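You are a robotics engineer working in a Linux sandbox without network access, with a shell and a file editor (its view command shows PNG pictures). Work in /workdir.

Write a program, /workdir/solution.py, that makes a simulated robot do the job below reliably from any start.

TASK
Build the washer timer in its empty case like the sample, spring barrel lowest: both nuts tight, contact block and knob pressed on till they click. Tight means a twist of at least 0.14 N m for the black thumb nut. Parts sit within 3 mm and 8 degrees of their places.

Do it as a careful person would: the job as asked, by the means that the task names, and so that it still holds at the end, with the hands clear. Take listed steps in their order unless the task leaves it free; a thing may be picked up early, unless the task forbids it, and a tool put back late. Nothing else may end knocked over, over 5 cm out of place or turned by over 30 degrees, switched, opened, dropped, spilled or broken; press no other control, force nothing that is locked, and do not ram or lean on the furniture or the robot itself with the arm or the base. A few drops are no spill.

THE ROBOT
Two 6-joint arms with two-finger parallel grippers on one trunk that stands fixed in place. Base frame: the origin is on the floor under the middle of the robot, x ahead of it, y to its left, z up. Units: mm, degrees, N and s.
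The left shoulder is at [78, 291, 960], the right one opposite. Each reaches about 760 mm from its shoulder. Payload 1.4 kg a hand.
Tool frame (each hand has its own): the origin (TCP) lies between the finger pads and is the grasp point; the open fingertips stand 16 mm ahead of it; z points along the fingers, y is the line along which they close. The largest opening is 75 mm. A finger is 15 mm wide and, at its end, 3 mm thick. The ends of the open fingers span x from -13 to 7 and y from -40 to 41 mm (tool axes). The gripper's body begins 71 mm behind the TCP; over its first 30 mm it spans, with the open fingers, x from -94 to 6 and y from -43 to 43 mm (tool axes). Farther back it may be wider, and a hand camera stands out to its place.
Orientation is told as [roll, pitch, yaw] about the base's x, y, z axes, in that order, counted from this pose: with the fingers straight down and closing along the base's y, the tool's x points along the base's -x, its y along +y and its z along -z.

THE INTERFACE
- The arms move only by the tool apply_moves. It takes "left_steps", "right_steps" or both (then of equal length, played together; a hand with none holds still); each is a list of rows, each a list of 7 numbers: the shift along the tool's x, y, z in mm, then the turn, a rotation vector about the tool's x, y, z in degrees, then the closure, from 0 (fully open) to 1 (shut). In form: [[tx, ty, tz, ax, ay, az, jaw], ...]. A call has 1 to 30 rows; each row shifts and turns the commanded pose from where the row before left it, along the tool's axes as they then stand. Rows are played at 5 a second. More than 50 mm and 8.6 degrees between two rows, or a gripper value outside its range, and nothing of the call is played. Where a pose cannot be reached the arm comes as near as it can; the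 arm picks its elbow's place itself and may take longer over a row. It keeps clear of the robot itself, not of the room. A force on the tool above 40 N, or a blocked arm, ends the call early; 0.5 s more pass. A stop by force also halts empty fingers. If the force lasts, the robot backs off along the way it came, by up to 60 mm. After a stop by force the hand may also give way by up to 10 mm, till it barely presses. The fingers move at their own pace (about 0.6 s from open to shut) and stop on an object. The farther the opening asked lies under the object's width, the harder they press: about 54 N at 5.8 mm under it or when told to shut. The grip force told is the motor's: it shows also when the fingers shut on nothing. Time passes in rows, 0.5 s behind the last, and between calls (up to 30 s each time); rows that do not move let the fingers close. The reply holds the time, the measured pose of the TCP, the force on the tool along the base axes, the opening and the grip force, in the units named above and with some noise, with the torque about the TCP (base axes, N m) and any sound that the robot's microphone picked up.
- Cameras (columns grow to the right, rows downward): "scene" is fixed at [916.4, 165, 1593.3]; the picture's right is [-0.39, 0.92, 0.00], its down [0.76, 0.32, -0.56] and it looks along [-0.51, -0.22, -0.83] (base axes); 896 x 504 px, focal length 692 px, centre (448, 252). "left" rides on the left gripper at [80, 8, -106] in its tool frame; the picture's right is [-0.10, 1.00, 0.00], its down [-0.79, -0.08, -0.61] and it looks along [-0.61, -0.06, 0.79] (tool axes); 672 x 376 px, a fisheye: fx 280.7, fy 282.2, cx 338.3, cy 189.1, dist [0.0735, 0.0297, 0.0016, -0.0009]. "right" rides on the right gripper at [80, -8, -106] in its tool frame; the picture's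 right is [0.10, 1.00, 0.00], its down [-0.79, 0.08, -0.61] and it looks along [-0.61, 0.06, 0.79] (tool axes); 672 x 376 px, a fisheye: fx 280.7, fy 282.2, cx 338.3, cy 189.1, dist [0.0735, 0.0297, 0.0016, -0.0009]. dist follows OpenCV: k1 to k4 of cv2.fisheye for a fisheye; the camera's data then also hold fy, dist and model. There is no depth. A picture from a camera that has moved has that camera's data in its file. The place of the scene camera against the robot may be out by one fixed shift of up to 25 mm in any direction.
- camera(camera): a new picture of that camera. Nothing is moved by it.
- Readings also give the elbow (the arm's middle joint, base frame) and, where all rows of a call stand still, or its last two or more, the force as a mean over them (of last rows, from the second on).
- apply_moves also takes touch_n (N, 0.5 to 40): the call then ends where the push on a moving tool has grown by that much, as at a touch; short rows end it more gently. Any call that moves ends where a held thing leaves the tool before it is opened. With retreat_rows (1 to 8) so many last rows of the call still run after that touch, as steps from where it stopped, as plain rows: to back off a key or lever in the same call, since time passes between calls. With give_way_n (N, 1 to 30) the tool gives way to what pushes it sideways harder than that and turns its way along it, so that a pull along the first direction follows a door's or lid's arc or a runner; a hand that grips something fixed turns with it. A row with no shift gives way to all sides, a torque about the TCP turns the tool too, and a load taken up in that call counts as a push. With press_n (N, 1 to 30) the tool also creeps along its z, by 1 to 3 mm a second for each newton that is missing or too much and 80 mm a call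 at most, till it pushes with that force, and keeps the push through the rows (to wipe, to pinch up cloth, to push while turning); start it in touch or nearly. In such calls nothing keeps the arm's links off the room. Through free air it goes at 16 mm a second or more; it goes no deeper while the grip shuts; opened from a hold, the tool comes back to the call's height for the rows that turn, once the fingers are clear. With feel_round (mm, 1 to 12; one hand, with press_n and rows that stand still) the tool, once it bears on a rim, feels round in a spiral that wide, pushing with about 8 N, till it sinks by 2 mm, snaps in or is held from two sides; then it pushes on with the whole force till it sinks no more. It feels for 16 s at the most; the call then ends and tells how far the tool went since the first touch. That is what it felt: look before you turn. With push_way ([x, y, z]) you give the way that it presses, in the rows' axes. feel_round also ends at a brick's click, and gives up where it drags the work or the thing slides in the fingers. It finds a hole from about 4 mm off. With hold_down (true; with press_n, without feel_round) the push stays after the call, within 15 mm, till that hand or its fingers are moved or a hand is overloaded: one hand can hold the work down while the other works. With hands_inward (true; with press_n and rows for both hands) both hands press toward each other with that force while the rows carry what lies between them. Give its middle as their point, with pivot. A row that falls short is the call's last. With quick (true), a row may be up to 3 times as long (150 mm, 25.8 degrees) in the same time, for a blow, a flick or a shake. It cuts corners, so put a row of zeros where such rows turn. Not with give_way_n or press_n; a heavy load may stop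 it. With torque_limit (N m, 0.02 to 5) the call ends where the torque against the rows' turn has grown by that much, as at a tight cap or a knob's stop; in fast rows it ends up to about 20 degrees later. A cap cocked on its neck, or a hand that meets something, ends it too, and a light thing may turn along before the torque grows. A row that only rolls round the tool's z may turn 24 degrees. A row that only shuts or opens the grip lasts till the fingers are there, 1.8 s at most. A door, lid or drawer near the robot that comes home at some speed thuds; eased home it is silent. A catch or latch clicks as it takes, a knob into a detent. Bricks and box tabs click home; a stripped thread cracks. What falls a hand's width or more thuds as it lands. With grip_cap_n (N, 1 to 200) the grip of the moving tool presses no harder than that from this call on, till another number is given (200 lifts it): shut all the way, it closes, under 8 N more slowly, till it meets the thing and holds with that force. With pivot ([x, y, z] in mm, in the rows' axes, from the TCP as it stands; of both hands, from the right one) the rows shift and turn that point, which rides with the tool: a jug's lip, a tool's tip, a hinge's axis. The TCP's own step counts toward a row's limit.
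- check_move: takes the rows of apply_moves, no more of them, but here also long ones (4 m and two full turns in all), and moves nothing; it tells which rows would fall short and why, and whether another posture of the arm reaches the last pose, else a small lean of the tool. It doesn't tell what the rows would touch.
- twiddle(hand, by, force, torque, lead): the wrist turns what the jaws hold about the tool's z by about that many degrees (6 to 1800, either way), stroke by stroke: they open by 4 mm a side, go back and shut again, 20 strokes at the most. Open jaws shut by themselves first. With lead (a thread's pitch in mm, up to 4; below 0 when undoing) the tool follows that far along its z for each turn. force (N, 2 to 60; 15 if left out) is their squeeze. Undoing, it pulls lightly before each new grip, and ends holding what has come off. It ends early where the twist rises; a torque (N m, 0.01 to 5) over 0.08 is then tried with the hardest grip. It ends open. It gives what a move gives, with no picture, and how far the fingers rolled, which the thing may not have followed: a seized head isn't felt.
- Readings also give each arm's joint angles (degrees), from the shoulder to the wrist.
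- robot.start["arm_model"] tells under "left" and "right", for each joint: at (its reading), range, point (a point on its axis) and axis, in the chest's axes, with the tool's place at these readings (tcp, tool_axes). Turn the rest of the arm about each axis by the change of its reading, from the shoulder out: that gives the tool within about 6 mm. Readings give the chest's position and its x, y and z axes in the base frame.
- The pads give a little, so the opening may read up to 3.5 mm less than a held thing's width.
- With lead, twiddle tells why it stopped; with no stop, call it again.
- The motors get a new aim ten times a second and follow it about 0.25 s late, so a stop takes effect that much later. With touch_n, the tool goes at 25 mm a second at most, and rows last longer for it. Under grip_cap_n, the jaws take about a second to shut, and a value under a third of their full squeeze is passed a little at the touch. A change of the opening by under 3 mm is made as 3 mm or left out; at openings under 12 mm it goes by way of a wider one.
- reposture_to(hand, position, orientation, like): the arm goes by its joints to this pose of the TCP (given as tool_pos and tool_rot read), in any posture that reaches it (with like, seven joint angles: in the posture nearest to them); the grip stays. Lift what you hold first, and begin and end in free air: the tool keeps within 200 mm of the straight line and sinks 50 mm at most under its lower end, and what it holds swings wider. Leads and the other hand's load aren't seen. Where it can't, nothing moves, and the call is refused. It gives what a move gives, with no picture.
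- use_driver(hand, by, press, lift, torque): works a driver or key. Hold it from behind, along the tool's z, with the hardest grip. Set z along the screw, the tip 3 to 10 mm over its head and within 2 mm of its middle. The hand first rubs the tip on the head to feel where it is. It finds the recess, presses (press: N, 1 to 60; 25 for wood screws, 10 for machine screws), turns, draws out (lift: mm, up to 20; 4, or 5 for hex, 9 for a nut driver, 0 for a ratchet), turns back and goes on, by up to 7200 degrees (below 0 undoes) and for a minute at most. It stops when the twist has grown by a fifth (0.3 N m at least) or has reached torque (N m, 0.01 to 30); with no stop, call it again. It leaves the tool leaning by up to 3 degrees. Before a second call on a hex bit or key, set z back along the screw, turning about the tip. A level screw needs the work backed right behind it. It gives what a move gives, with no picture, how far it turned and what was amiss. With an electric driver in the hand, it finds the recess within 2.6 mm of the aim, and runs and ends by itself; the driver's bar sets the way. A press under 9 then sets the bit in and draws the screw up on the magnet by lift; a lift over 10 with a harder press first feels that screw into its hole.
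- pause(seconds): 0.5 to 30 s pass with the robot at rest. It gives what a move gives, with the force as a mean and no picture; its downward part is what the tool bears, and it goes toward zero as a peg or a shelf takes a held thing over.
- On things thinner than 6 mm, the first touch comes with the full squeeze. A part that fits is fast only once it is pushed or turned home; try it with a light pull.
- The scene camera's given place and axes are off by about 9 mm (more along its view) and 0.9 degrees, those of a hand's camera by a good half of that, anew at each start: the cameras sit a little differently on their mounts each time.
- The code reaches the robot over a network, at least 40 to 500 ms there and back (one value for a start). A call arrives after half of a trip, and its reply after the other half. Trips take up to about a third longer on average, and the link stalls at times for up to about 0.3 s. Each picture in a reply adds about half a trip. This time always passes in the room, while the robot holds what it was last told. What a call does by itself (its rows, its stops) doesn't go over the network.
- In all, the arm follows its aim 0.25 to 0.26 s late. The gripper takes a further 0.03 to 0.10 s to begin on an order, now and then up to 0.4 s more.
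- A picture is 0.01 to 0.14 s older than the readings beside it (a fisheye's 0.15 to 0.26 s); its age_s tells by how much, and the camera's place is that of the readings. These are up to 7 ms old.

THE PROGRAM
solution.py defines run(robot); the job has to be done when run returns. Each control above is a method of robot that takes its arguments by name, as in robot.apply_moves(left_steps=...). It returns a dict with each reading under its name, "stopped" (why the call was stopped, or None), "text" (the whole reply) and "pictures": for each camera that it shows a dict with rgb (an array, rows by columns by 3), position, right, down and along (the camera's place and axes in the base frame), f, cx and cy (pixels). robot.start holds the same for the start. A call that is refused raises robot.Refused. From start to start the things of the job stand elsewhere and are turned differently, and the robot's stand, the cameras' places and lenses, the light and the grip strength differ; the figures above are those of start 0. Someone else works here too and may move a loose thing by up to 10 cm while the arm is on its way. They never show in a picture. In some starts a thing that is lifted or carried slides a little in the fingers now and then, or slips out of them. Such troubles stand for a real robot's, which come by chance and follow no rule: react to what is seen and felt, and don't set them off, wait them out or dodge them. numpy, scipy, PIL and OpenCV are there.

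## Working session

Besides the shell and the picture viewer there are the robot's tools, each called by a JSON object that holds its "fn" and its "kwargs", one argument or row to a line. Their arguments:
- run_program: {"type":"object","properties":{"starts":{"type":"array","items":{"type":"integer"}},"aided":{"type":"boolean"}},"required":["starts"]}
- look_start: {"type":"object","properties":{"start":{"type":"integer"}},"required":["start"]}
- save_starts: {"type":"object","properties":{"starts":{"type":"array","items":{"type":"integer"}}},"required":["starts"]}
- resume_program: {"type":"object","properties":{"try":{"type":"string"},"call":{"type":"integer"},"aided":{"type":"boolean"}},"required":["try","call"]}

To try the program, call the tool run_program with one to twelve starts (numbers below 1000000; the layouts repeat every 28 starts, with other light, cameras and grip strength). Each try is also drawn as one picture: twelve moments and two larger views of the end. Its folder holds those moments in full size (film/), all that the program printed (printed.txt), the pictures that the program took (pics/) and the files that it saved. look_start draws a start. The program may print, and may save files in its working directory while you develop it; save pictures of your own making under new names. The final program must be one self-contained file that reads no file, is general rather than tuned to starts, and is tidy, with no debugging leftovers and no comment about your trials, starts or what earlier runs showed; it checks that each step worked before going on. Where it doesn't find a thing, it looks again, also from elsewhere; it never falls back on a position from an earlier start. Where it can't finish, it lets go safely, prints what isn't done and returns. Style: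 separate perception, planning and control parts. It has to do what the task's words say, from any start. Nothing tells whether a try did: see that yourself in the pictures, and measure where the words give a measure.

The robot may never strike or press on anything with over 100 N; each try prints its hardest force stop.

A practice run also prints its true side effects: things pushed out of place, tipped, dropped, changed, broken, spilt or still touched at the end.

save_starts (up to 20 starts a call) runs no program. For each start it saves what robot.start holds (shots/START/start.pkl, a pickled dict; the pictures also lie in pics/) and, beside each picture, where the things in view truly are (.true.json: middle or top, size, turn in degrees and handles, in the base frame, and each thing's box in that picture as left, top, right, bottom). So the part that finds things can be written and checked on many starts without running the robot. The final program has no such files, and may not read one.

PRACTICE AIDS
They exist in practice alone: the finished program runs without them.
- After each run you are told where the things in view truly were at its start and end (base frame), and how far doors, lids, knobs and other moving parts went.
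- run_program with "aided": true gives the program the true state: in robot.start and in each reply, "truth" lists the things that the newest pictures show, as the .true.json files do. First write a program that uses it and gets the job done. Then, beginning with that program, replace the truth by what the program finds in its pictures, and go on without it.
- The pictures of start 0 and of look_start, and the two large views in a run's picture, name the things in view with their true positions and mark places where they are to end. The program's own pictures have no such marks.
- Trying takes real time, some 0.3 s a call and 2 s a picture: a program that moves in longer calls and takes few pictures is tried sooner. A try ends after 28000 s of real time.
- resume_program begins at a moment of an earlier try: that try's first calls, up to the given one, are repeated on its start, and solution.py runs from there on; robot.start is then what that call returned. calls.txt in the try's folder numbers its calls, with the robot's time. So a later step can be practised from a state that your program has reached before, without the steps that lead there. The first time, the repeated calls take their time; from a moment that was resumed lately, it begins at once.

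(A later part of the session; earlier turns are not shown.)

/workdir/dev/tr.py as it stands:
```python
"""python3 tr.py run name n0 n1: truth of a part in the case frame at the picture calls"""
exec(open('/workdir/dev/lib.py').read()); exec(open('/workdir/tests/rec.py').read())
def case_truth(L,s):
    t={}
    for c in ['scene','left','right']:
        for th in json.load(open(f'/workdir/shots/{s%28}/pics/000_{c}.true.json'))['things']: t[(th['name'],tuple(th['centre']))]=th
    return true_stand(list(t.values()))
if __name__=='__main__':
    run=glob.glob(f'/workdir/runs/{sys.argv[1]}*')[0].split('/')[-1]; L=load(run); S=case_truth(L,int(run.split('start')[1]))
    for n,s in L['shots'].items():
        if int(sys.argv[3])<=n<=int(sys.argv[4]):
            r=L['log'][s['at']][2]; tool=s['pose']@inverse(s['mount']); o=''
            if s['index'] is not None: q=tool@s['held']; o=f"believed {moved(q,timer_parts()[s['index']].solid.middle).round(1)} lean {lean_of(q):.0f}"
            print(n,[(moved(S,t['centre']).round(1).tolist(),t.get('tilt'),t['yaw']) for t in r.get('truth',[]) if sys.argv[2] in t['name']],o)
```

{"fn": "run_program", "kwargs": {
  "starts": [8,17],
  "aided": true
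}}

```text
start 8: the program ran to its end; ended at 1216 s after 421 calls; force stops 0; side effects: none; picture: runs/032_start8/film.png
truly, at the start (base frame, mm): spring barrel middle [285.0, 53.0, 743.0], turned -148.0 degrees; white gear middle [300.0, -183.0, 745.0], turned 106.0 degrees; yellow gear middle [465.0, -319.0, 745.0], turned -88.0 degrees; blue gear middle [354.0, -41.0, 745.0], turned 92.0 degrees; brass gear middle [386.0, -170.0, 743.0], turned 123.0 degrees; switch cam middle [375.0, 52.0, 739.0], turned 178.0 degrees; timer top plate middle [286.0, -485.0, 750.0], turned -90.0 degrees; contact block middle [273.0, -369.0, 744.0], turned 131.0 degrees; black thumb nut middle [238.0, -455.0, 744.0], turned -111.0 degrees; black thumb nut middle [398.0, -388.0, 744.0], turned -170.0 degrees; timer knob middle [318.0, -307.0, 747.0], turned -158.0 degrees; block battery middle [559.0, -340.0, 744.0], turned 100.0 degrees; block battery middle [559.0, -280.0, 744.0], turned 80.0 degrees; fan cord middle [623.0, -87.0, 742.0]; dusting brush middle [589.0, -468.0, 741.0], turned -10.0 degrees
truly, at the end (base frame, mm): spring barrel middle [285.0, 53.0, 743.0], turned -148.0 degrees; white gear middle [351.0, -149.0, 745.0], turned 93.0 degrees; yellow gear middle [255.0, -235.0, 745.0], turned -9.0 degrees; blue gear middle [447.0, -144.0, 745.0], turned 163.0 degrees; brass gear middle [296.0, -43.0, 760.0], turned 125.0 degrees; switch cam middle [255.0, -169.0, 742.0], turned 72.0 degrees; timer top plate middle [286.0, -485.0, 750.0], turned -90.0 degrees; contact block middle [276.0, -366.0, 744.0], turned 130.0 degrees; black thumb nut middle [395.0, -57.0, 744.0], turned -165.0 degrees; black thumb nut middle [398.0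, -388.0, 744.0], turned -170.0 degrees; timer knob middle [318.0, -307.0, 747.0], turned -158.0 degrees
truly, parts that move: power strip switch turns from -12 (shut) to 12 (open) degrees: 12 at the start, 12 to 12 on the way, 12 at the end
172 the right arm did not get where it was sent
217 the white gear lies elsewhere
220 the white gear lies elsewhere
229 the brass gear lies elsewhere
252 the brass gear lies elsewhere
256 the brass gear lies elsewhere
261 the brass gear lies elsewhere
265 the brass gear lies elsewhere
270 the brass gear lies elsewhere
274 the brass gear lies elsewhere
295 the switch cam is not where it was seen
319 the switch cam is not where it was seen
339 the switch cam is not where it was seen
421 not done: spring barrel, white gear, yellow gear, blue gear, brass gear, switch cam, contact block, top plate, thumb nut, thumb nut, knob

start 17: the program ran to its end; ended at 1374 s after 473 calls; force stops 0; side effects: none; picture: runs/032_start17/film.png
truly, at the start (base frame, mm): spring barrel middle [388.0, -156.0, 746.0], turned 52.0 degrees; white gear middle [453.0, 14.0, 745.0], turned 160.0 degrees; yellow gear middle [488.0, 306.0, 742.0], turned 91.0 degrees; blue gear middle [403.0, 106.0, 745.0], turned -22.0 degrees; brass gear middle [514.0, 66.0, 743.0], turned 90.0 degrees; switch cam middle [366.0, 193.0, 742.0], turned 38.0 degrees; timer top plate middle [386.0, -285.0, 750.0], turned -90.0 degrees; contact block middle [558.0, 171.0, 744.0], turned -121.0 degrees; black thumb nut middle [399.0, -75.0, 744.0], turned 106.0 degrees; black thumb nut middle [386.0, -2.0, 744.0], turned 87.0 degrees; timer knob middle [447.0, 251.0, 744.0], turned 129.0 degrees; soldering gun plug middle [618.0, 525.0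, 773.0], turned -99.0 degrees; block battery middle [658.0, -140.0, 744.0], turned 100.0 degrees; block battery middle [659.0, -80.0, 744.0], turned 80.0 degrees; power strip switch middle [650.0, 520.0, 765.0], turned to 12.0 degrees (shut -12.0, open 12.0)
truly, at the end (base frame, mm): 
truly, parts that move: power strip switch turns from -12 (shut) to 12 (open) degrees: 12 at the start, 12 to 12 on the way, 12 at the end
199 the white gear lies elsewhere
216 the white gear lies elsewhere
221 the white gear lies elsewhere
227 the white gear lies elsewhere
252 the white gear lies elsewhere
289 the blue gear is not where it was seen
351 the blue gear is not where it was seen
413 the blue gear is not where it was seen
Traceback (most recent call last):
  File "solution.py", line 2653, in run
    _run(REC)
    ~~~~^^^^^
  File "solution.py", line 2590, in run
    job.build()
    ~~~~~~~~~^^
  File "solution.py", line 2695, in _build
    note('RIGHT',part.name,self.persist(8,right,part,[]))
                           ~~~~~~~~~~~~^^^^^^^^^^^^^^^^^
  File "solution.py", line 2412, in persist
    if step(*arguments):
       ~~~~^^^^^^^^^^^^
  File "solution.py", line 2693, in right
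    self.make_move(part,self.plan(part,failed),failed)
    ~~~~~~~~~~~~~~^^^^^^^^^^^^^^^^^^^^^^^^^^^^^^^^^^^^
  File "solution.py", line 2525, in make_move
    hand.take(part, move)
    ~~~~~~~~~^^^^^^^^^^^^
  File "solution.py", line 2179, in take
    pose = self.approach(part, transfer.start, tool, opening)
  File "solution.py", line 2160, in approach
    self.travel(tool, least=50)
    ~~~~~~~~~~~^^^^^^^^^^^^^^^^
  File "solution.py", line 1997, in travel
    self.arm.swing(self.arm.model.joints_for(raised(clear, max(rise(goal), rise(clear), least))), rise)
    ~~~~~~~~~~~~~~^^^^^^^^^^^^^^^^^^^^^^^^^^^^^^^^^^^^^^^^^^^^^^^^^^^^^^^^^^^^^^^^^^^^^^^^^^^^^^^^^^^^^
  File "solution.py", line 1847, in swing
    self.follow(np.vstack([path, joints]))
    ~~~~~~~~~~~^^^^^^^^^^^^^^^^^^^^^^^^^^^
  File "solution.py", line 1803, in follow
    done = self.play([*aims, aims[-1]], **options)
  File "solution.py", line 1765, in play
    return all(self.send(self._rows(batch), batch[-1], **options) for batch in batches)
  File "solution.py", line 1765, in <genexpr>
    return all(self.send(self._rows(batch), batch[-1], **options) for batch in batches)
               ~~~~~~~~~^^^^^^^^^^^^^^^^^^^^^^^^^^^^^^^^^^^^^^^^^
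  File "solution.py", line 1756, in send
    reply = self._ask("apply_moves", **{f"{self.side}_steps": rows}, **options)
  File "solution.py", line 1737, in _ask
    return getattr(self.robot, control)(**arguments)
           ~~~~~~~~~~~~~~~~~~~~~~~~~~~~^^^^^^^^^^^^^
  File "solution.py", line 2606, in call
    if time.time()-T0>LIMIT: raise RuntimeError('dev time limit')
                             ^^^^^^^^^^^^^^^^^^^^^^^^^^^^^^^^^^^^
RuntimeError: dev time limit
```

```bash
cd /workdir/runs; awk -F'|' '$1>=185' 032_start8/notes.txt | grep -v "   cam " | cut -c1-175 | head -120
```

```text
192|459 survey sprin[-109.0 344.0 -3.0]0.72 white[-92.0 257.0 14.0]0.20 yello[-137.0 54.0 0.0]0.68 blue [55.0 146.0 0.0]0.78 brass[-138.0 7.0 0.0]0.38 switc? conta[-127.0 -86.
193|493 == white gear left 25 [-91.6 257.3 13.9] -36/30 [-42.7 134.7 12.8] 44/-60 12.0
196|501    sight 0.35 [-1.0 1.0 0.0]
196|501    stance 0.36 lean 131
196|501    fit 0.54/48 sink 0.4 [-0.5 -0.3 0.0] [-93.2 258.0 13.9] lean 131 ray -1.00
198|504    fit 0.39/51 sink 0.4 [-0.8 -0.9 0.3] [-93.1 257.1 13.9] lean 131 ray -1.00
200|506    fit 0.48/50 sink 0.4 [-0.9 0.9 0.1] [-93.4 257.7 13.9] lean 131 ray -1.00
200|506   at grip: ahead 0.3 aside 1.0 deep 0.8 open 43
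202|511   shut 25.5 53.6
205|519      steady 0.20 slid 0.35
205|519    held 0.35/41 [2.3 -0.1 -1.8 0.0 -1.0 0.0]
207|523   lowered [1.6 0.0 -0.8 0.1 0.1 0.1]
211|536 == white gear right 12 [-38.8 128.1 14.0] 35/120 [-137.9 121.2 6.8] -35/30 12.0
217|553    sight 0.04 [-9.0 19.0 0.0]
217|553    stance 0.30 lean 180
217|553    sight 0.06 [-9.0 22.0 0.0]
217|553    fit 0.56/50 sink 0.3 [-1.1 1.6 -0.0] [-46.4 138.5 14.1] lean 180 ray -0.89
217|553 >> the white gear lies elsewhere
218|556 == white gear right 44 [-46.4 138.5 14.1] -40/90 [33.9 206.5 16.0] 50/30 12.0
220|563    sight 0.45 [5.0 3.0 0.0]
220|563    stance 0.87 lean 0
220|563    fit 1.00/82 sink 0.4 [-0.3 -0.2 -0.0] [-40.7 141.4 -0.0] lean 0 ray -1.00
220|563 >> the white gear lies elsewhere
223|570    sight 0.86 [0.0 0.0 0.0]
223|570    stance 0.81 lean 0
223|570    fit 0.96/107 sink 0.3 [-0.0 0.1 -0.0] [-40.7 141.5 -0.0] lean 0 ray -0.89
223|570 RIGHT white gear True
225|574    sight 0.80 [0.0 1.0 0.0]
225|574    stance 0.82 lean 0
225|574    fit 0.93/102 sink 0.4 [-0.1 -0.3 -0.1] [-137.1 54.7 -0.1] lean 0 ray -0.95
225|574 RIGHT yellow gear True
227|579    sight 0.81 [0.0 0.0 0.0]
227|579    stance 0.82 lean 0
227|579    fit 0.97/119 sink 0.3 [0.4 0.3 -0.0] [55.4 146.3 -0.0] lean 0 ray -0.88
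227|579 RIGHT blue gear True
229|584    sight 0.60 [0.0 -1.0 0.0]
229|584    stance 0.83 lean 180
229|584    fit 1.00/87 sink 0.4 [-0.0 -0.6 0.0] [-139.0 5.4 9.8] lean 180 ray -0.98
229|584 >> the brass gear lies elsewhere
230|590 == brass gear left 44 [-139.0 5.4 9.8] 45/-90 [-105.7 262.5 24.9] -45/30 12.0
234|601    sight 0.77 [0.0 0.0 0.0]
234|601    stance 0.63 lean 180
234|601    fit 1.00/87 sink 0.3 [-0.2 -0.2 -0.1] [-139.3 5.2 9.8] lean 180 ray -0.50
236|604    fit 0.87/92 sink 0.3 [-1.2 0.1 0.3] [-139.4 6.1 10.0] lean 180 ray -0.30
237|607   deepen 1.6
239|608    fit 0.91/84 sink 0.3 [-0.9 0.3 0.5] [-140.1 7.4 10.3] lean 180 ray -0.23
239|608   at grip: ahead -0.7 aside -1.1 deep 0.2 open 60
241|616   shut 43.3 56.9
244|625      steady 0.24 slid 0.35
244|625    held 0.35/102 [13.1 -0.0 0.3 -0.1 -0.7 -0.0]
246|629   lowered [-0.7 4.3 -1.3 -0.0 0.6 1.3]
252|646    sight 0.11 [13.0 -8.0 0.0]
252|646    stance 0.27 lean 90
252|646    sight 0.11 [13.0 -8.0 0.0]
252|646    fit 0.79/76 sink 0.4 [-0.9 -1.7 -0.0] [-95.9 248.8 22.9] lean 90 ray -0.86
252|646 >> the brass gear lies elsewhere
253|654 == brass gear left 8 [-95.8 248.8 22.9] -45/38 [-90.0 180.0 2.0] 45/-60 12.0
256|662    sight 0.16 [1.0 0.0 0.0]
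256|662    stance 0.29 lean 90
256|662    sight 0.16 [1.0 0.0 0.0]
256|662    fit 0.77/94 sink 0.4 [0.8 1.1 0.0] [-92.3 250.9 22.9] lean 90 ray -0.98
256|662 >> the brass gear lies elsewhere
261|678    sight 0.13 [3.0 2.0 0.0]
261|678    stance 0.42 lean 90
261|678    fit 0.85/76 sink 0.4 [-0.7 -2.6 0.0] [-94.1 246.7 22.9] lean 90 ray -0.87
261|678 >> the brass gear lies elsewhere
262|686 == brass gear left 8 [-94.1 246.7 22.9] -45/33 [-90.0 180.0 2.0] 45/-60 12.0
265|694    sight 0.14 [-1.0 2.0 0.0]
265|694    stance 0.25 lean 90
265|694    sight 0.14 [-1.0 2.0 0.0]
265|694    fit 0.76/94 sink 0.4 [1.6 0.6 0.0] [-91.2 249.7 22.9] lean 90 ray -0.98
265|694 >> the brass gear lies elsewhere
270|710    sight 0.14 [0.0 5.0 0.0]
270|710    stance 0.37 lean 90
270|710    fit 0.82/77 sink 0.4 [-0.1 -2.4 0.0] [-94.3 246.6 22.9] lean 90 ray -0.87
270|710 >> the brass gear lies elsewhere
271|718 == brass gear left 8 [-94.3 246.6 22.9] -45/34 [-90.0 180.0 2.0] 45/-60 12.0
274|726    sight 0.18 [0.0 2.0 0.0]
274|726    stance 0.33 lean 90
274|726    sight 0.18 [0.0 2.0 0.0]
274|726    fit 0.81/94 sink 0.3 [-0.1 1.9 0.0] [-92.2 250.9 22.9] lean 90 ray -0.99
274|726 >> the brass gear lies elsewhere
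275|728 RIGHT brass gear False
292|767 survey sprin[-108.0 341.0 -3.0]0.63 white[-41.0 141.0 0.0]0.89 yello[-137.0 55.0 0.0]0.82 blue [55.0 146.0 0.0]0.72 brass[-92.0 251.0 23.0]0.38 switc[9.0 232.0 12.0]0.
292|767 == switch cam right 9 [9.0 232.4 12.0] 45/120 [-139.4 120.3 4.1] -35/30 12.0
295|807    sight 0.00 [3.0 4.0 0.0]
295|807    stance 0.19 lean 90
295|807    sight 0.07 [-2.0 50.0 0.0]
295|807 >> the switch cam is not where it was seen
315|855 survey sprin[-108.0 345.0 -3.0]0.66 white[-41.0 141.0 0.0]0.83 yello[-137.0 55.0 0.0]0.74 blue [55.0 146.0 0.0]0.77 brass[-92.0 251.0 23.0]0.38 switc[136.0 448.0 9.0]0
319|895    sight 0.00 [19.0 -7.0 0.0]
319|895    stance 0.00 lean 0
319|895    sight 0.10 [40.0 -27.0 0.0]
319|895 >> the switch cam is not where it was seen
335|930 survey sprin[-109.0 344.0 -3.0]0.70 white[-41.0 141.0 0.0]0.72 yello[-137.0 54.0 0.0]0.68 blue [54.0 145.0 0.0]0.76 brass[-92.0 251.0 23.0]0.38 switc? conta[-127.0 -86
337|963   check 0.44/61 height 13.1 lean 3 ray 0.61 0.2 0.3 0.3 0.3 0.3 0.3 0.4 0.1
339|968    sight 0.00 [3.0 19.0 0.0]
339|968    sight 0.00 [-54.0 84.0 0.0]
339|968 >> the switch cam is not where it was seen
359|1013 survey sprin[-108.0 341.0 -3.0]0.63 white[-41.0 141.0 0.0]0.90 yello[-137.0 55.0 0.0]0.83 blue [55.0 146.0 0.0]0.70 brass[-92.0 251.0 23.0]0.38 switc[9.0 232.0 12.0]0
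359|1013 == switch cam right 9 [9.0 232.4 12.0] 45/120 [-139.4 120.3 4.1] -35/30 12.0
362|1054    sight 0.00 [3.0 4.0 0.0]
362|1054    stance 0.20 lean 90
362|1054    sight 0.07 [-2.0 51.0 0.0]
362|1054    fit 0.89/36 sink 1.0 [1.2 -1.1 0.1] [5.3 235.3 12.1] lean 90 ray -0.46
364|1057    fit 0.93/27 sink 1.0 [-0.4 0.0 0.2] [5.3 234.5 10.7] lean 90 ray -0.32
366|1059    fit 0.00/0 sink 1.0 [0.0 -0.0 0.0] [5.8 233.8 10.1] lean 90 ray -0.19
366|1059    unclear 1.00
366|1059    sight 0.00 [11.0 -4.0 0.0]
366|1059   at grip: ahead 1.2 aside 0.6 deep -0.4 open 57
368|1064   shut 23.3 55.8
371|1073    held 0.96/48 [-1.5 -0.2 -0.5 0.0 -0.1 0.0]
373|1077   deepen 3.0
374|1079   deepen 3.8
375|1080   lowered [-1.4 -0.8 5.5 0.3 -0.5 0.2]
379|1087    sight 0.71 [2.0 -1.0 0.0]
379|1087    stance 0.72 lean 0
379|1087    fit 1.00/86 sink 0.4 [-0.2 0.6 0.0] [-137.7 120.9 0.0] lean 0 ray -0.92
379|1087 RIGHT switch cam True
381|1092    sight 0.50 [0.0 0.0 0.0]
```

```bash
cd /workdir/runs; awk -F'|' '$1>=180' 032_start17/notes.txt | grep -v "   cam " | cut -c1-150 | head -70; cd ../dev; python tr.py 032_start17 white 170 260; python tr.py 032_start17 blue 250 300
```

```text
195|439 survey sprin[-103.0 -66.0 0.0]0.63 white[-158.0 128.0 0.0]0.21 yello[-60.0 281.0 0.0]0.78 blue ? brass? switc? conta[79.0 254.0 6.0]0.29 top p
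199|481    sight 0.12 [12.0 -18.0 0.0]
199|481    stance 0.85 lean 180
199|481    fit 0.98/56 sink 0.5 [-0.5 1.1 0.1] [-150.5 115.1 14.2] lean 180 ray -0.85
199|481 >> the white gear lies elsewhere
199|481 == white gear left 44 [-150.5 115.1 14.1] -40/-120 [3.9 133.5 16.0] 50/-30 12.0
201|488    sight 0.87 [0.0 0.0 0.0]
201|488    stance 0.88 lean 180
201|488    fit 1.00/58 sink 0.4 [0.0 -0.2 -0.0] [-150.4 114.9 14.1] lean 180 ray -1.00
203|491    fit 1.00/54 sink 0.4 [0.7 0.6 0.5] [-150.9 115.1 14.1] lean 180 ray -1.00
205|493    fit 1.00/55 sink 0.3 [1.0 0.7 0.5] [-150.8 115.0 14.1] lean 180 ray -1.00
205|493   at grip: ahead -0.9 aside -0.2 deep 1.4 open 43
207|497   shut 26.6 58.1
210|505    held 0.83/43 [0.7 0.1 -0.8 0.0 -0.0 -0.0]
212|509   lowered [1.3 -0.6 -0.6 0.1 -0.1 0.1]
216|518    sight 0.06 [5.0 -7.0 0.0]
216|518    stance 0.52 lean 180
216|518    fit 0.66/55 sink 0.3 [0.3 -0.9 0.0] [11.6 122.9 14.1] lean 180 ray -0.83
216|518 >> the white gear lies elsewhere
217|526 == white gear right 44 [11.6 122.9 14.1] -40/150 [-143.5 233.9 16.0] 50/60 12.0
221|536    sight 0.25 [0.0 1.0 0.0]
221|536    stance 0.35 lean 131
221|536    fit 0.48/43 sink 0.3 [-0.9 -0.5 0.0] [9.0 124.1 13.9] lean 131 ray -0.99
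221|536 >> the white gear lies elsewhere
227|556    sight 0.00 [1.0 0.0 0.0]
227|556    stance 0.63 lean 180
227|556    fit 0.77/54 sink 0.3 [0.5 -0.1 0.0] [11.1 123.3 14.1] lean 180 ray -0.85
227|556 >> the white gear lies elsewhere
228|565 == white gear right 44 [11.1 123.3 14.1] -40/150 [-143.5 233.9 16.0] 50/60 12.0
232|575    sight 0.29 [-0.0 0.0 0.0]
232|575    stance 0.37 lean 131
232|575    sight 0.29 [-0.0 0.0 0.0]
232|575    fit 0.54/70 sink 0.3 [2.5 -0.3 0.0] [13.6 123.0 14.1] lean 180 ray -0.99
234|578    fit 0.41/54 sink 0.3 [-2.5 0.3 -0.0] [13.2 122.1 14.1] lean 180 ray -0.99
235|581   deepen 1.6
236|582   deepen 1.8
238|583    fit 0.54/56 sink 0.3 [-1.5 -1.6 -0.1] [13.5 121.3 14.1] lean 180 ray -0.99
238|583   at grip: ahead -0.2 aside 3.9 deep -1.9 open 43
240|586   shut 26.6 56.4
243|595      steady 0.27 slid 0.60
243|595    held 0.60/30 [-3.5 0.4 -0.3 0.0 0.4 -0.0]
245|599   lowered [3.0 0.5 -1.2 -0.2 0.4 0.1]
249|611 == white gear left 9 [-144.6 233.0 14.0] -35/60 [8.9 130.6 4.4] 45/-30 12.0
252|617    sight 0.10 [-4.0 16.0 0.0]
252|617    stance 0.22 lean 131
252|617    sight 0.10 [-10.0 20.0 0.0]
252|617    fit 0.39/46 sink 0.5 [-0.5 1.4 0.0] [-142.7 235.8 13.9] lean 131 ray -1.00
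252|617 >> the white gear lies elsewhere
253|620 == white gear left 25 [-142.7 235.8 13.9] -36/-99 [5.3 132.7 12.8] 44/-30 12.0
256|629    sight 0.26 [1.0 -1.0 0.0]
256|629    stance 0.30 lean 131
256|629    sight 0.26 [1.0 -1.0 0.0]
256|629    fit 0.42/48 sink 0.5 [-0.1 0.1 0.0] [-141.8 234.9 13.9] lean 131 ray -1.00
258|632    fit 0.35/49 sink 0.4 [0.7 0.4 0.6] [-141.5 235.1 13.9] lean 131 ray -1.00
260|634    fit 0.40/48 sink 0.4 [0.1 0.4 0.2] [-142.5 235.2 14.0] lean 130 ray -1.00
260|634   at grip: ahead 2.0 aside 3.5 deep 1.9 open 43
262|638   shut 25.8 56.1
265|645      steady 0.41 slid 0.59
265|645    held 0.59/46 [-1.1 -0.2 0.4 0.0 7.3 0.0]
267|649   lowered [-1.9 -1.4 -0.5 0.2 0.4 -0.3]
269|652 RIGHT white gear False
271|656    sight 0.76 [0.0 0.0 0.0]
271|656    stance 0.73 lean 0
271|656    fit 0.90/119 sink 0.4 [0.4 0.7 -0.0] [-59.6 281.7 -0.0] lean 0 ray -0.88
271|656 RIGHT yellow gear True
287|688 survey sprin[-104.0 -67.0 0.0]0.73 white[9.0 129.0 14.0]0.21 yello[-60.0 281.0 0.0]0.72 blue [-9.0 237.0 19.0]0.30 brass[-48.0 149.0 0.0]0.52 
287|688 == blue gear right 9 [-9.5 237.1 19.0] 45/60 [-140.6 41.1 5.3] -35/120 12.0
289|723    sight 0.00 [14.0 14.0 0.0]
289|723    stance 0.00 lean 0
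289|723    sight 0.02 [96.0 -112.0 0.0]
173 [([-150.1, 115.3, 7.0], 180, -120.0)] believed [-140.8  251.8   51. ] lean 84
181 [([-150.1, 115.3, 7.0], 180, -120.0)] 
183 [([-150.1, 115.3, 7.0], 180, -120.0)] 
185 [([-150.1, 115.3, 7.0], 180, -120.0)] 
189 [([-150.1, 115.3, 7.0], 180, -120.0)] 
191 [([-150.1, 115.3, 7.0], 180, -120.0)] 
193 [([-150.1, 115.3, 7.0], 180, -120.0)] 
195 [([-150.1, 115.3, 7.0], 180, -120.0)] 
199 [([-150.1, 115.3, 7.0], 180, -120.0)] 
201 [([-150.1, 115.3, 7.0], 180, -120.0)] 
203 [([-150.1, 115.3, 7.0], 180, -120.0)] 
205 [([-150.1, 115.3, 7.0], 180, -120.0)] 
210 [([7.9, 129.3, 53.0], 90, -77.0)] believed [  8.7 128.5  53.3] lean 90
216 [([13.9, 122.3, 8.0], 131, -58.0)] 
221 [([13.9, 122.3, 8.0], 131, -58.0)] 
227 [([13.9, 122.3, 8.0], 131, -58.0)] 
232 [([13.9, 122.3, 8.0], 131, -58.0)] 
234 [([13.9, 122.3, 8.0], 131, -58.0)] 
238 [([13.9, 122.3, 8.0], 131, -58.0)] 
243 [] believed [-138.3  236.8   49. ] lean 90
252 [] 
256 [] 
258 [] 
260 [] 
252 [] 
256 [] 
258 [] 
260 [] 
265 [] believed [  6.2 129.8  50.5] lean 51
271 [] 
273 [] 
275 [] 
277 [] 
281 [] 
283 [] 
285 [] 
287 [] 
289 [] 
295 [] 
297 [] 
299 [] 
```

```bash
cd /workdir && wc -l src/*.py && cat build.sh && cat src/25_finding.py
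```

```text
   224 src/10_geometry.py
   237 src/15_things.py
   269 src/20_tracking.py
   408 src/25_finding.py
   160 src/30_kinematics.py
   371 src/35_planning.py
   260 src/50_arm.py
   439 src/60_hand.py
   225 src/70_job.py
  2593 total
#!/bin/bash
# ./build.sh final | ./build.sh dev ["ONLY list"] [resume state path]
cd /workdir
if [ "$1" = final ]; then cat src/[0-9]*.py | grep -v '#DBG$' > solution.py
else cat src/[0-9]*.py tests/dbg.py > solution.py; echo "ONLY=[$2]; RESUME='$3'" >> solution.py; fi
python3 -c "import ast;ast.parse(open('solution.py').read())"; wc -l solution.py
# ======================================================================================
# Perception: finding the case and the loose parts
# ======================================================================================

BENCH_HEIGHT = 738.0


def hue(image):
    """Red over green and green over blue, as logarithms."""
    return -np.diff(np.log(image + 0.03), axis=-1)


def tint(image, middle, width):
    """How near each pixel comes to a hue."""
    return np.exp(-0.5 * np.sum(((hue(image) - middle) / width) ** 2, -1), dtype=np.float32) * (image.max(-1) > 0.12)


def woodiness(image):
    return tint(image, (0.3, 0.38), (0.13, 0.17))


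def ground_grid(low, high, pitch, height=0.0):
    x, y = (np.arange(a, b, pitch) for a, b in zip(low, high))
    return np.stack(np.meshgrid(x, y, [height], indexing="ij"), -1)[:, :, 0]


def find_case(picture):
    """The robot's base in the case frame, roughly, from the wooden bases on the green mat."""
    picture.pose = picture.told
    grid = ground_grid((-100, -900), (1100, 900), 4, BENCH_HEIGHT + 10)
    pixels = picture.pixels(grid)
    looks = np.dstack([woodiness(picture.image), tint(picture.image, (-0.14, 0.2), (0.1, 0.15))])
    looks = sample(cv2.GaussianBlur(looks, (0, 0), 1), pixels) * picture.shows(pixels)[..., None]
    window = ground_grid((-320, -320), (321, 321), 4, 100)
    _, stuff, _ = cast([(CASE, HERE), (BENCH, HERE)], 1e5 * UP, unit(window - 1e5 * UP).reshape(-1, 3))
    stuff = stuff.reshape(window.shape[:2])
    templates = [cv2.GaussianBlur(np.select([stuff == STUFFS.index(s) for s in ("wood", "mat", "tray")], weights,
                                            0).astype(np.float32), (0, 0), 1)
                 for weights in ((5, -0.3, -1), (0, 0.3, -0.5))]
    found = []
    for yaw in np.arange(0.0, 360, 3):
        spin = cv2.getRotationMatrix2D((80, 80), yaw, 1)
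        score = sum(cv2.filter2D(looks[..., k], -1, cv2.warpAffine(template, spin, template.shape))
                    for k, template in enumerate(templates))
        found.append((score.max(), yaw, *grid.reshape(-1, 3)[score.argmax()]))
    _, yaw, x, y, _ = max(found)
    return inverse(upright((x, y, BENCH_HEIGHT), yaw))


def search_camera(picture, doubt, others=()):
    """Fits the pose of a picture within a wide doubt, beginning with the outlines of the wooden bases."""
    guess = picture.pose
    outline = outline_of(picture, (CASE, BENCH), HERE, width=0.5)
    wooden = outline.stuff == STUFFS.index("wood")
    k = np.flatnonzero(wooden[:, 0] != wooden[:, 1])[::4]
    if len(k) < 10:
        return Fit(guess)
    inward = outline.normals[k] * np.where(wooden[k, 1:], 1, -1)
    wood, root = woodiness(picture.image), np.linalg.cholesky(doubt)
    random = np.random.default_rng(0)

    def ranked(middle, share, blur, count):
        soft = cv2.GaussianBlur(wood, (0, 0), blur)
        steps = np.vstack([middle, middle + share * random.normal(size=(count, 6)) @ root.T])
        pixels = picture.project(moved(inverse(guess @ nudge(steps)), outline.points[k]))
        rise = sample(soft, pixels + 2 * inward) - sample(soft, pixels - (2 + blur) * inward)
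        return steps[np.argsort(-(rise * picture.shows(pixels)).sum(1))]

    fits = []
    for step in ranked(np.zeros(6), 1.3, 4, 8000)[:4]:
        for share, blur in ((0.4, 3), (0.2, 2), (0.1, 1.5)):
            step = ranked(step, share, blur, 1000)[0]
        picture.pose = guess @ nudge(step)
        fits.append(fit_camera(picture, doubt / 4, others, (6, 4, 3, 2, 1.5)))
    picture.pose = guess
    return max(fits, key=lambda fit: fit.support)


# The ranges of red over green, of green over blue and of the brightness of lit faces.
SHADES = {
    "grey": [(-0.05, 0.11), (-0.05, 0.21), (0.25, 1)], "white": [(-0.03, 0.14), (0, 0.28), (0.48, 1)],
    "yellow": [(0, 0.28), (0.45, 1.5), (0.5, 1)], "blue": [(-0.6, -0.07), (-0.55, -0.17), (0.35, 1)],
    "brass": [(0, 0.37), (0.1, 1.3), (0.35, 1)], "red": [(0.45, 1.2), (0, 0.3), (0.43, 1)],
    "brown": [(0.22, 0.55), (0.12, 0.47), (0.25, 0.8)], "black": [(-0.03, 0.14), (-0.02, 0.25), (0.1, 0.52)],
    "cream": [(-0.02, 0.12), (0, 0.27), (0.53, 1)], "clear": [(-0.1, 0.15), (-0.1, 0.24), (0.3, 1)],
    "bore": [(-1, 1), (-1, 1), (0, 1)],
}


def shade_match(image, stuff):
    """How well the colour of each pixel goes with a stuff."""
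    low, high = np.array(SHADES[stuff]).T
    shade = np.concatenate([hue(image), image.max(-1, keepdims=True)], -1)
    off = (shade - np.clip(shade, low, high)) / (0.04, 0.06, 0.07)
    return np.exp(-0.5 * np.sum(off ** 2, -1), dtype=np.float32)


def edge_field(image):
    """The direction of the edge at each pixel as a doubled angle, with a length near one at clear edges."""
    along_x, along_y = np.gradient(cv2.GaussianBlur(np.log(image + 0.15), (0, 0), 1), axis=(0, 1))
    doubled = np.sum((along_x + 1j * along_y) ** 2, -1)
    doubled /= np.abs(doubled) + 0.04 ** 2
    return np.dstack([doubled.real, doubled.imag]).astype(np.float32)


def face_height(solid, stance):
    """The height of most of what shows of a solid from above."""
    heights = silhouette(solid, stance, 0.0, -UP)[0]
    return np.median(heights[np.isfinite(heights)])


def silhouette(solid, stance, height, ray):
    """The heights and stuffs of a solid that are seen along a ray through the points of a level plane."""
    half = int(solid.radius / -ray[2]) + 4
    window = ground_grid((-half, -half), (half + 0.5, half + 0.5), 1.0)
    eye = moved(stance, solid.middle) * (1, 1, 0) + height * UP - 1e5 * ray
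    rays = unit(window + 1e5 * ray).reshape(-1, 3)
    reach, stuff, _ = cast([(solid, stance)], eye, rays)
    return (eye[2] + reach * rays[:, 2]).reshape(window.shape[:2]), stuff.reshape(window.shape[:2])


def template(solid, stance, height, ray):
    """The edge field of a solid and the stuffs on it, as they show in a level plane; what juts out is plain."""
    heights, stuff = silhouette(solid, stance, height, ray)
    stuff = np.where((heights > height + 1) | (stuff == STUFFS.index("steel")), solid.stuff[0], stuff)
    field = edge_field(np.where(stuff[..., None] > 0, PALETTE[stuff], 2.0))
    return field / np.sum(field ** 2), stuff


def bore_match(picture, solid, pose):
    """A factor that is the lower the less dark the holes of a solid look."""
    bores = solid.cylinders[solid.stuff[len(solid.boxes):] == STUFFS.index("bore")]
    if not len(bores) or lean_of(pose) > 45:
        return 0.9
    x, y, radius, _, top = bores.T[..., None]
    cos, sin = ALL_ROUND[:, :2, 0].T

    def brightness(off):
        points = np.stack([x + off * cos, y + off * sin, top + 0 * cos], -1)
        return sample(picture.image, picture.pixels(moved(pose, points))).mean(-1)

    darkest = brightness(radius * (np.arange(len(cos)) % 5) / 4).min(1)
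    face = np.median(brightness(radius + 2.3), 1)
    return 0.5 + 0.5 * np.clip(3 * (1 - darkest / np.maximum(face, 0.01)), 0, 1).mean()


def right_way_round(picture, part, pose):
    """The pose, turned end for end if it is the top plate's and the shaft hole shows on the other side."""
    def spot(plate):
        strip = ground_grid((-3.5, SHAFT[1] - 14), (3.6, SHAFT[1] + 14.1), 0.5, 4.0)
        pixels = picture.pixels(strip @ plate[:3, :3].T + plate[:3, 3])
        strip = cv2.GaussianBlur(np.log(np.clip(sample(picture.image, pixels), 0, 1) + 0.05), (0, 0), 2.5)[3:-3]
        before, middle, after = strip[:, :-28], strip[:, 14:-14], strip[:, 28:]
        contrast = np.sqrt(max(np.sum((middle - before) * (middle - after), -1).max(), 0))
        return contrast if picture.shows(pixels).all() else np.nan

    if part.kind == "plate" and spot(turned(pose, 180)) > 1.5 * spot(pose) + 0.1:
        return turned(pose, 180)
    return pose


def outline_match(picture, part, pose, others):
    """The share of a part's outline that a picture shows at about a pose."""
    doubt = along_own_axes(pose, spread((2, 2, 1), (0.5, 0.5, 3 if part.has_heading(pose) else 0.01)))
    return fit_part(picture, part, pose, doubt, others, (3, 2, 1.5)).support


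def plan_of(picture, area, height, others):
    """A picture drawn onto a level plane, a pixel to a millimetre: the points, their colours, and which it shows."""
    grid = ground_grid(*area, 1.0, height)
    sight = grid[::2, ::2] - picture.pose[:3, 3]
    free = cast(others, picture.pose[:3, 3], unit(sight).reshape(-1, 3))[0].reshape(sight.shape[:2]) > length(sight) - 1
    pixels = picture.pixels(grid)
    shown = picture.shows(pixels, 2) & free.repeat(2, 0).repeat(2, 1)[:len(grid), :grid.shape[1]]
    return grid, np.clip(sample(picture.image, pixels), 0, 1), shown


def peaks_of(scores, count):
    """Where the highest peaks of a map of scores lie."""
    peaks = scores * (scores == cv2.dilate(scores, np.ones((11, 11))))
    return list(zip(*np.unravel_index(np.argsort(-peaks, None)[:count], peaks.shape)))


def sight_part(picture, part, stances, area, others, ray=-UP, count=8):
    """The likeliest (score, pose) of a part within an area; it rests in one of the stances among the others."""
    height, margin = face_height(part.solid, stances[0]), int(part.solid.radius / -ray[2]) + 4
    grid, image, shown = plan_of(picture, area + [[-margin], [margin]], height, others)
    field = edge_field(image) * shown[..., None]
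    matches = {stuff: shade_match(image, STUFFS[stuff]) * shown for stuff in set(part.solid.stuff)
               if STUFFS[stuff] in SHADES}
    best, stance_at = np.zeros(shown.shape), np.zeros(shown.shape, int)
    for k, stance in enumerate(stances):
        edges, stuffs = template(part.solid, stance, height, ray)
        outline = sum(cv2.filter2D(field[..., c], -1, edges[..., c]) for c in range(2))
        colour = sum(cv2.filter2D(match, -1, (stuffs == stuff) / np.sum(stuffs > 0))
                     for stuff, match in matches.items())
        score = np.maximum(outline, 0) * colour
        stance_at[score > best], best = k, np.maximum(best, score)
    best[:margin] = best[-margin:] = best[:, :margin] = best[:, -margin:] = 0
    found = []
    for at in peaks_of(best, count):
        stance = stances[stance_at[at]]
        pose = shifted(stance, (grid[at] - moved(stance, part.solid.middle)) * (1, 1, 0))
        pose = right_way_round(picture, part, pose)
        score = best[at] * bore_match(picture, part.solid, pose)
        found.append((score * outline_match(picture, part, pose, others) if score > 0.08 else 0, pose))
    return sorted(found, key=lambda sighting: -sighting[0])


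def sight_stances(picture, part, pose, others):
    """(score, pose) of a part close to a pose, for each of its stances."""
    point, sightings = moved(pose, part.solid.middle), []
    for stance in part.stances:
        yaws = yaw_of(pose) - yaw_of(stance) + np.arange(0, 360, 10 if part.has_heading(stance) else 360)
        poses, ray = raised(turned(stance, yaws), ground_at(point)), unit(point - picture.pose[:3, 3])
        sightings.append(sight_part(picture, part, poses, around(point, 16), others, ray, 2)[0])
    return sightings


def blots(picture, part, others):
    """Points over the workplace at which a picture shows a patch of a part's colour and size."""
    grid, image, shown = plan_of(picture, WORKPLACE, 10.0, others)
    match = shade_match(image, STUFFS[part.solid.stuff[0]]) * shown
    inner, outer = (cv2.GaussianBlur(match, (0, 0), share * part.solid.radius) for share in (0.35, 1))
    steep = unit(picture.pose[:3, 3] - grid)[..., 2] > 0.6
    return [grid[at] for at in peaks_of((inner - outer) * steep, 5) if steep[at]]


def share_seen(picture, part, pose, others):
    """How much of a part at a pose a picture would show."""
    points = moved(pose, part.corners)
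    sight = points - picture.pose[:3, 3]
    free = cast(others, picture.pose[:3, 3], unit(sight))[0] > length(sight) - 8
    return np.mean(free & picture.shows(picture.pixels(points)))


def clarity(picture, part, pose, others):
    """The weight of a picture as a witness for a part at a pose."""
    sight = picture.pose[:3, 3] - pose[:3, 3]
    return share_seen(picture, part, pose, others) ** 3 * (unit(sight)[2] * picture.focal[0] / length(sight)) ** 2


def sight_part_in_all(pictures, part, stances, area, others):
    """(score, pose) of a part's likeliest places, each rated by all pictures that show that place."""
    sightings = [sight_part(picture, part, stances, area, others) for picture in pictures]
    rated = []
    for own, found in enumerate(sightings):
        for score, pose in found:
            middle = moved(pose, part.solid.middle)
            votes = np.array([max(vote * (length(moved(other, part.solid.middle) - middle) < 9) for vote, other in seen)
                              for seen in sightings])
            if score > 0 and score == votes[own]:
                weights = np.array([clarity(picture, part, pose, others) for picture in pictures])
                if (votes * weights).argmax() == own:
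                    rated.append((votes @ weights / (weights.sum() + 0.05), pose))
    return rated


def sight_toppled(pictures, part, others):
    """(score, pose) of a part in each of its stances, wherever the pictures show a blot of its colour."""
    places, rated = [], []
    for point in (point for picture in pictures for point in blots(picture, part, others)):
        if all(length(point - place) > 12 for place in places):
            places.append(point)
    for pose in upright(np.reshape(places, (-1, 3)) * (1, 1, 0)):
        weights = np.array([clarity(picture, part, pose, others) for picture in pictures])
        clearest = [k for k in np.argsort(-weights)[:2] if weights[k] > 0.1]
        for sightings in zip(*(sight_stances(pictures[k], part, pose, others) for k in clearest)):
            rated.append((np.average([score for score, _ in sightings], weights=weights[clearest]), sightings[0][1]))
    return rated


WORKPLACE = np.array([(-200.0, -300.0), (130.0, 470.0)])
IN_CASE = np.array([(-40.0, -60.0), (40.0, 60.0)])
LEAST_SCORE, SURE_SCORE = 0.15, 0.35


def around(point, reach):
    return np.array([point[:2] - reach, point[:2] + reach])


def turned(pose, yaws):
    """The pose, turned about the vertical through its origin."""
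    return frame(about_z(yaws) @ pose[:3, :3], pose[:3, 3])


def lies_askew(part, pose):
    """Tells whether a part leans on the edge of the mat."""
    corners, middle = moved(pose, part.corners), moved(pose, part.solid.middle)
    return corners[:, 2].min() < 7 and ground_at(corners).max() > ground_at(0.8 * middle + 0.2 * corners).min()


def settled(part, pose):
    """The pose in which a part that is left at about this pose comes to rest."""
    stance = max(part.stances, key=lambda stance: stance[2, :3] @ pose[2, :3])
    pose = pose @ inverse(stance)
    x, y, z = pose[:3, 3]
    ledges = (height for height in (PLATE_AT[2], FLOOR) if abs(z - height) < 3)
    return upright((x, y, ground_at(pose[:3, 3]) if z < 7 else next(ledges, z)), yaw_of(pose)) @ stance


def sight_near(picture, part, expected, others, wide=False):
    """(score, pose) of the best sighting of a part close to an expected pose, or widely around it."""
    yaws = {"round": ([0], [0]), "plate": (np.r_[-12:13:3], np.r_[-90:90:4]),
            "block": (np.r_[-12:13:3, 168:193:3], np.r_[0:360:4])}[part.kind][wide]
    area = around(moved(expected, part.solid.middle), 120 if wide else 20)
    found = sight_part(picture, part, turned(expected, yaws), area, others)[0]
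    note(f"   sight {found[0]:.2f}", found[1][:3, 3] - expected[:3, 3])  #DBG
    return found


def sight_again(picture, part, expected, others):
    """(score, pose) of a part that is expected at a pose; it may have tipped over or been moved."""
    best = sight_near(picture, part, expected, others)
    if part.kind != "plate" and moved(expected, part.corners)[:, 2].min() < 7:
        tipped = max(sight_stances(picture, part, expected, others), key=lambda sighting: sighting[0])
        note(f"   stance {tipped[0]:.2f} lean {lean_of(tipped[1]):.0f}")  #DBG
        best = tipped if tipped[0] > max(1.15 * best[0] + 0.05, 0.2) else best
    if best[0] < SURE_SCORE:
        farther = sight_near(picture, part, expected, others, wide=True)
        best = farther if farther[0] > max(1.5 * best[0], LEAST_SCORE) else best
    return best


def fit_resting(picture, part, pose, sink, others):
    """Fits a part that rests on something at about that pose; sink is the doubt of the camera's height."""
    rest = settled(part, pose)
    askew, ray = lies_askew(part, rest), unit(moved(pose, part.solid.middle) - picture.pose[:3, 3])
    start, lean = (pose, 7) if askew else (frame(rest[:3, :3], pose[:3, 3]), 0.5)
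    shifts = (1.5, 1.5, 1)
    if ray[2] < -0.35:      # steep enough to tell the distance from the height of the ground
        start, shifts = shifted(start, ray * (rest - pose)[2, 3] / ray[2]), (4, 4, sink / 2 + askew)
    doubt = along_own_axes(start, spread(shifts, (lean, lean, 3 if part.has_heading(rest) else 0.01)))
    vague = start[:3, 1] if part.kind == "plate" else unit(ray * (1, 1, 0))
    fits = [fit_part(picture, part, shifted(start, along * vague), doubt, others, (6, 4, 3, 2, 1.5))
            for along in (0, -4, 4)]
    fit = max(fits, key=lambda fit: fit.support + (0.1 if part.round else 0.02) * (fit is fits[0]))
    note(f"   fit {fit.support:.2f}/{fit.count} sink {sink:.1f}", fit.pose[:3, 3] - pose[:3, 3], fit.pose[:3, 3], f"lean {lean_of(fit.pose):.0f} ray {ray[2]:.2f}")  #DBG
    return fit


def hiding_places(part, anywhere):
    """The stances and areas in which a loose part is looked for."""
    if part.kind == "plate":
        on_trestle = turned(upright(PLATE_AT), np.r_[-6:7:3, 174:187:3]), around(np.array(PLATE_AT), 30)
        return [on_trestle] + [(turned(raised(HERE, z), np.r_[0:360:3]), WORKPLACE) for z in (0, 10) if anywhere]
    stances = [HERE[None]] if part.round else [ALL_ROUND @ LYING, ALL_ROUND]
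    return [(stances[0], WORKPLACE)] + [(raised(poses, FLOOR), IN_CASE) for poses in stances if anywhere]


class World:
    """What is known about the parts."""

    def __init__(self):
        self.parts = timer_parts()
        self.base = None        # the robot's
        self.false_leads = []

    def loose_bodies(self, without=None):
        """Everything but the housings and the mat."""
        parts = [(p.solid, p.pose) for p in self.parts if p is not without and p.pose is not None]
        return [*FURNITURE, (TRUNK, self.base), *parts]

    def bodies(self, without=None):
        return HOUSINGS + self.loose_bodies(without)

    def bodies_before(self, part):
        """All but the part, as it will be when the parts before it are built in."""
        turn_of = self.parts.index(part)
        waiting = [(p.solid, p.pose) for p in self.parts[turn_of + 1:] if p.pose is not None]
        return HOUSINGS + FURNITURE + [(p.solid, p.seat) for p in self.parts[:turn_of]] + waiting

    def missing(self):
        return [part for part in self.parts if part.pose is None]

    def survey(self, pictures, wanted):
        """Looks for all loose parts afresh, and for the wanted one also in odd places.

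        Parts that the pictures do not show keep their places.
        """
        before = {part: part.pose for part in self.parts if not part.mounted}
        for part in before:
            part.pose = None
        self._assign(pictures, list(before), anywhere=False)
        for part in self.missing():
            part.pose = before[part]
        if wanted.pose is None:
            self._assign(pictures, [wanted], anywhere=True)

    def _assign(self, pictures, parts, anywhere):
        """Gives the parts the best sightings that no other part has a better claim to."""
        sightings = [(score, pose, part) for part in parts for stances, area in hiding_places(part, anywhere)
                     for score, pose in sight_part_in_all(pictures, part, stances, area, self.bodies())]
        sightings += [(score, pose, part) for part in parts if anywhere and part.kind != "plate"
                      for score, pose in sight_toppled(pictures, part, self.bodies())]
        for score, pose, part in sorted(sightings, key=lambda sighting: -sighting[0]):
            middle = moved(pose, part.solid.middle)
            claimed = any(length(moved(other.pose, other.solid.middle) - middle) < 19
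                          for other in self.parts if other.pose is not None)
            refuted = score < SURE_SCORE and any(name == part.name and length(place - middle) < 12
                                                 for name, place in self.false_leads)
            off_trestle = part.kind == "plate" and length(pose[:2, 3] - PLATE_AT[:2]) > 45
            least = LEAST_SCORE * (1 + 0.5 * off_trestle + 0.3 * part.is_toppled(pose))
            if score > least and part.pose is None and not claimed and not refuted:
                part.pose = settled(part, pose)
                part.score = score  #DBG
```

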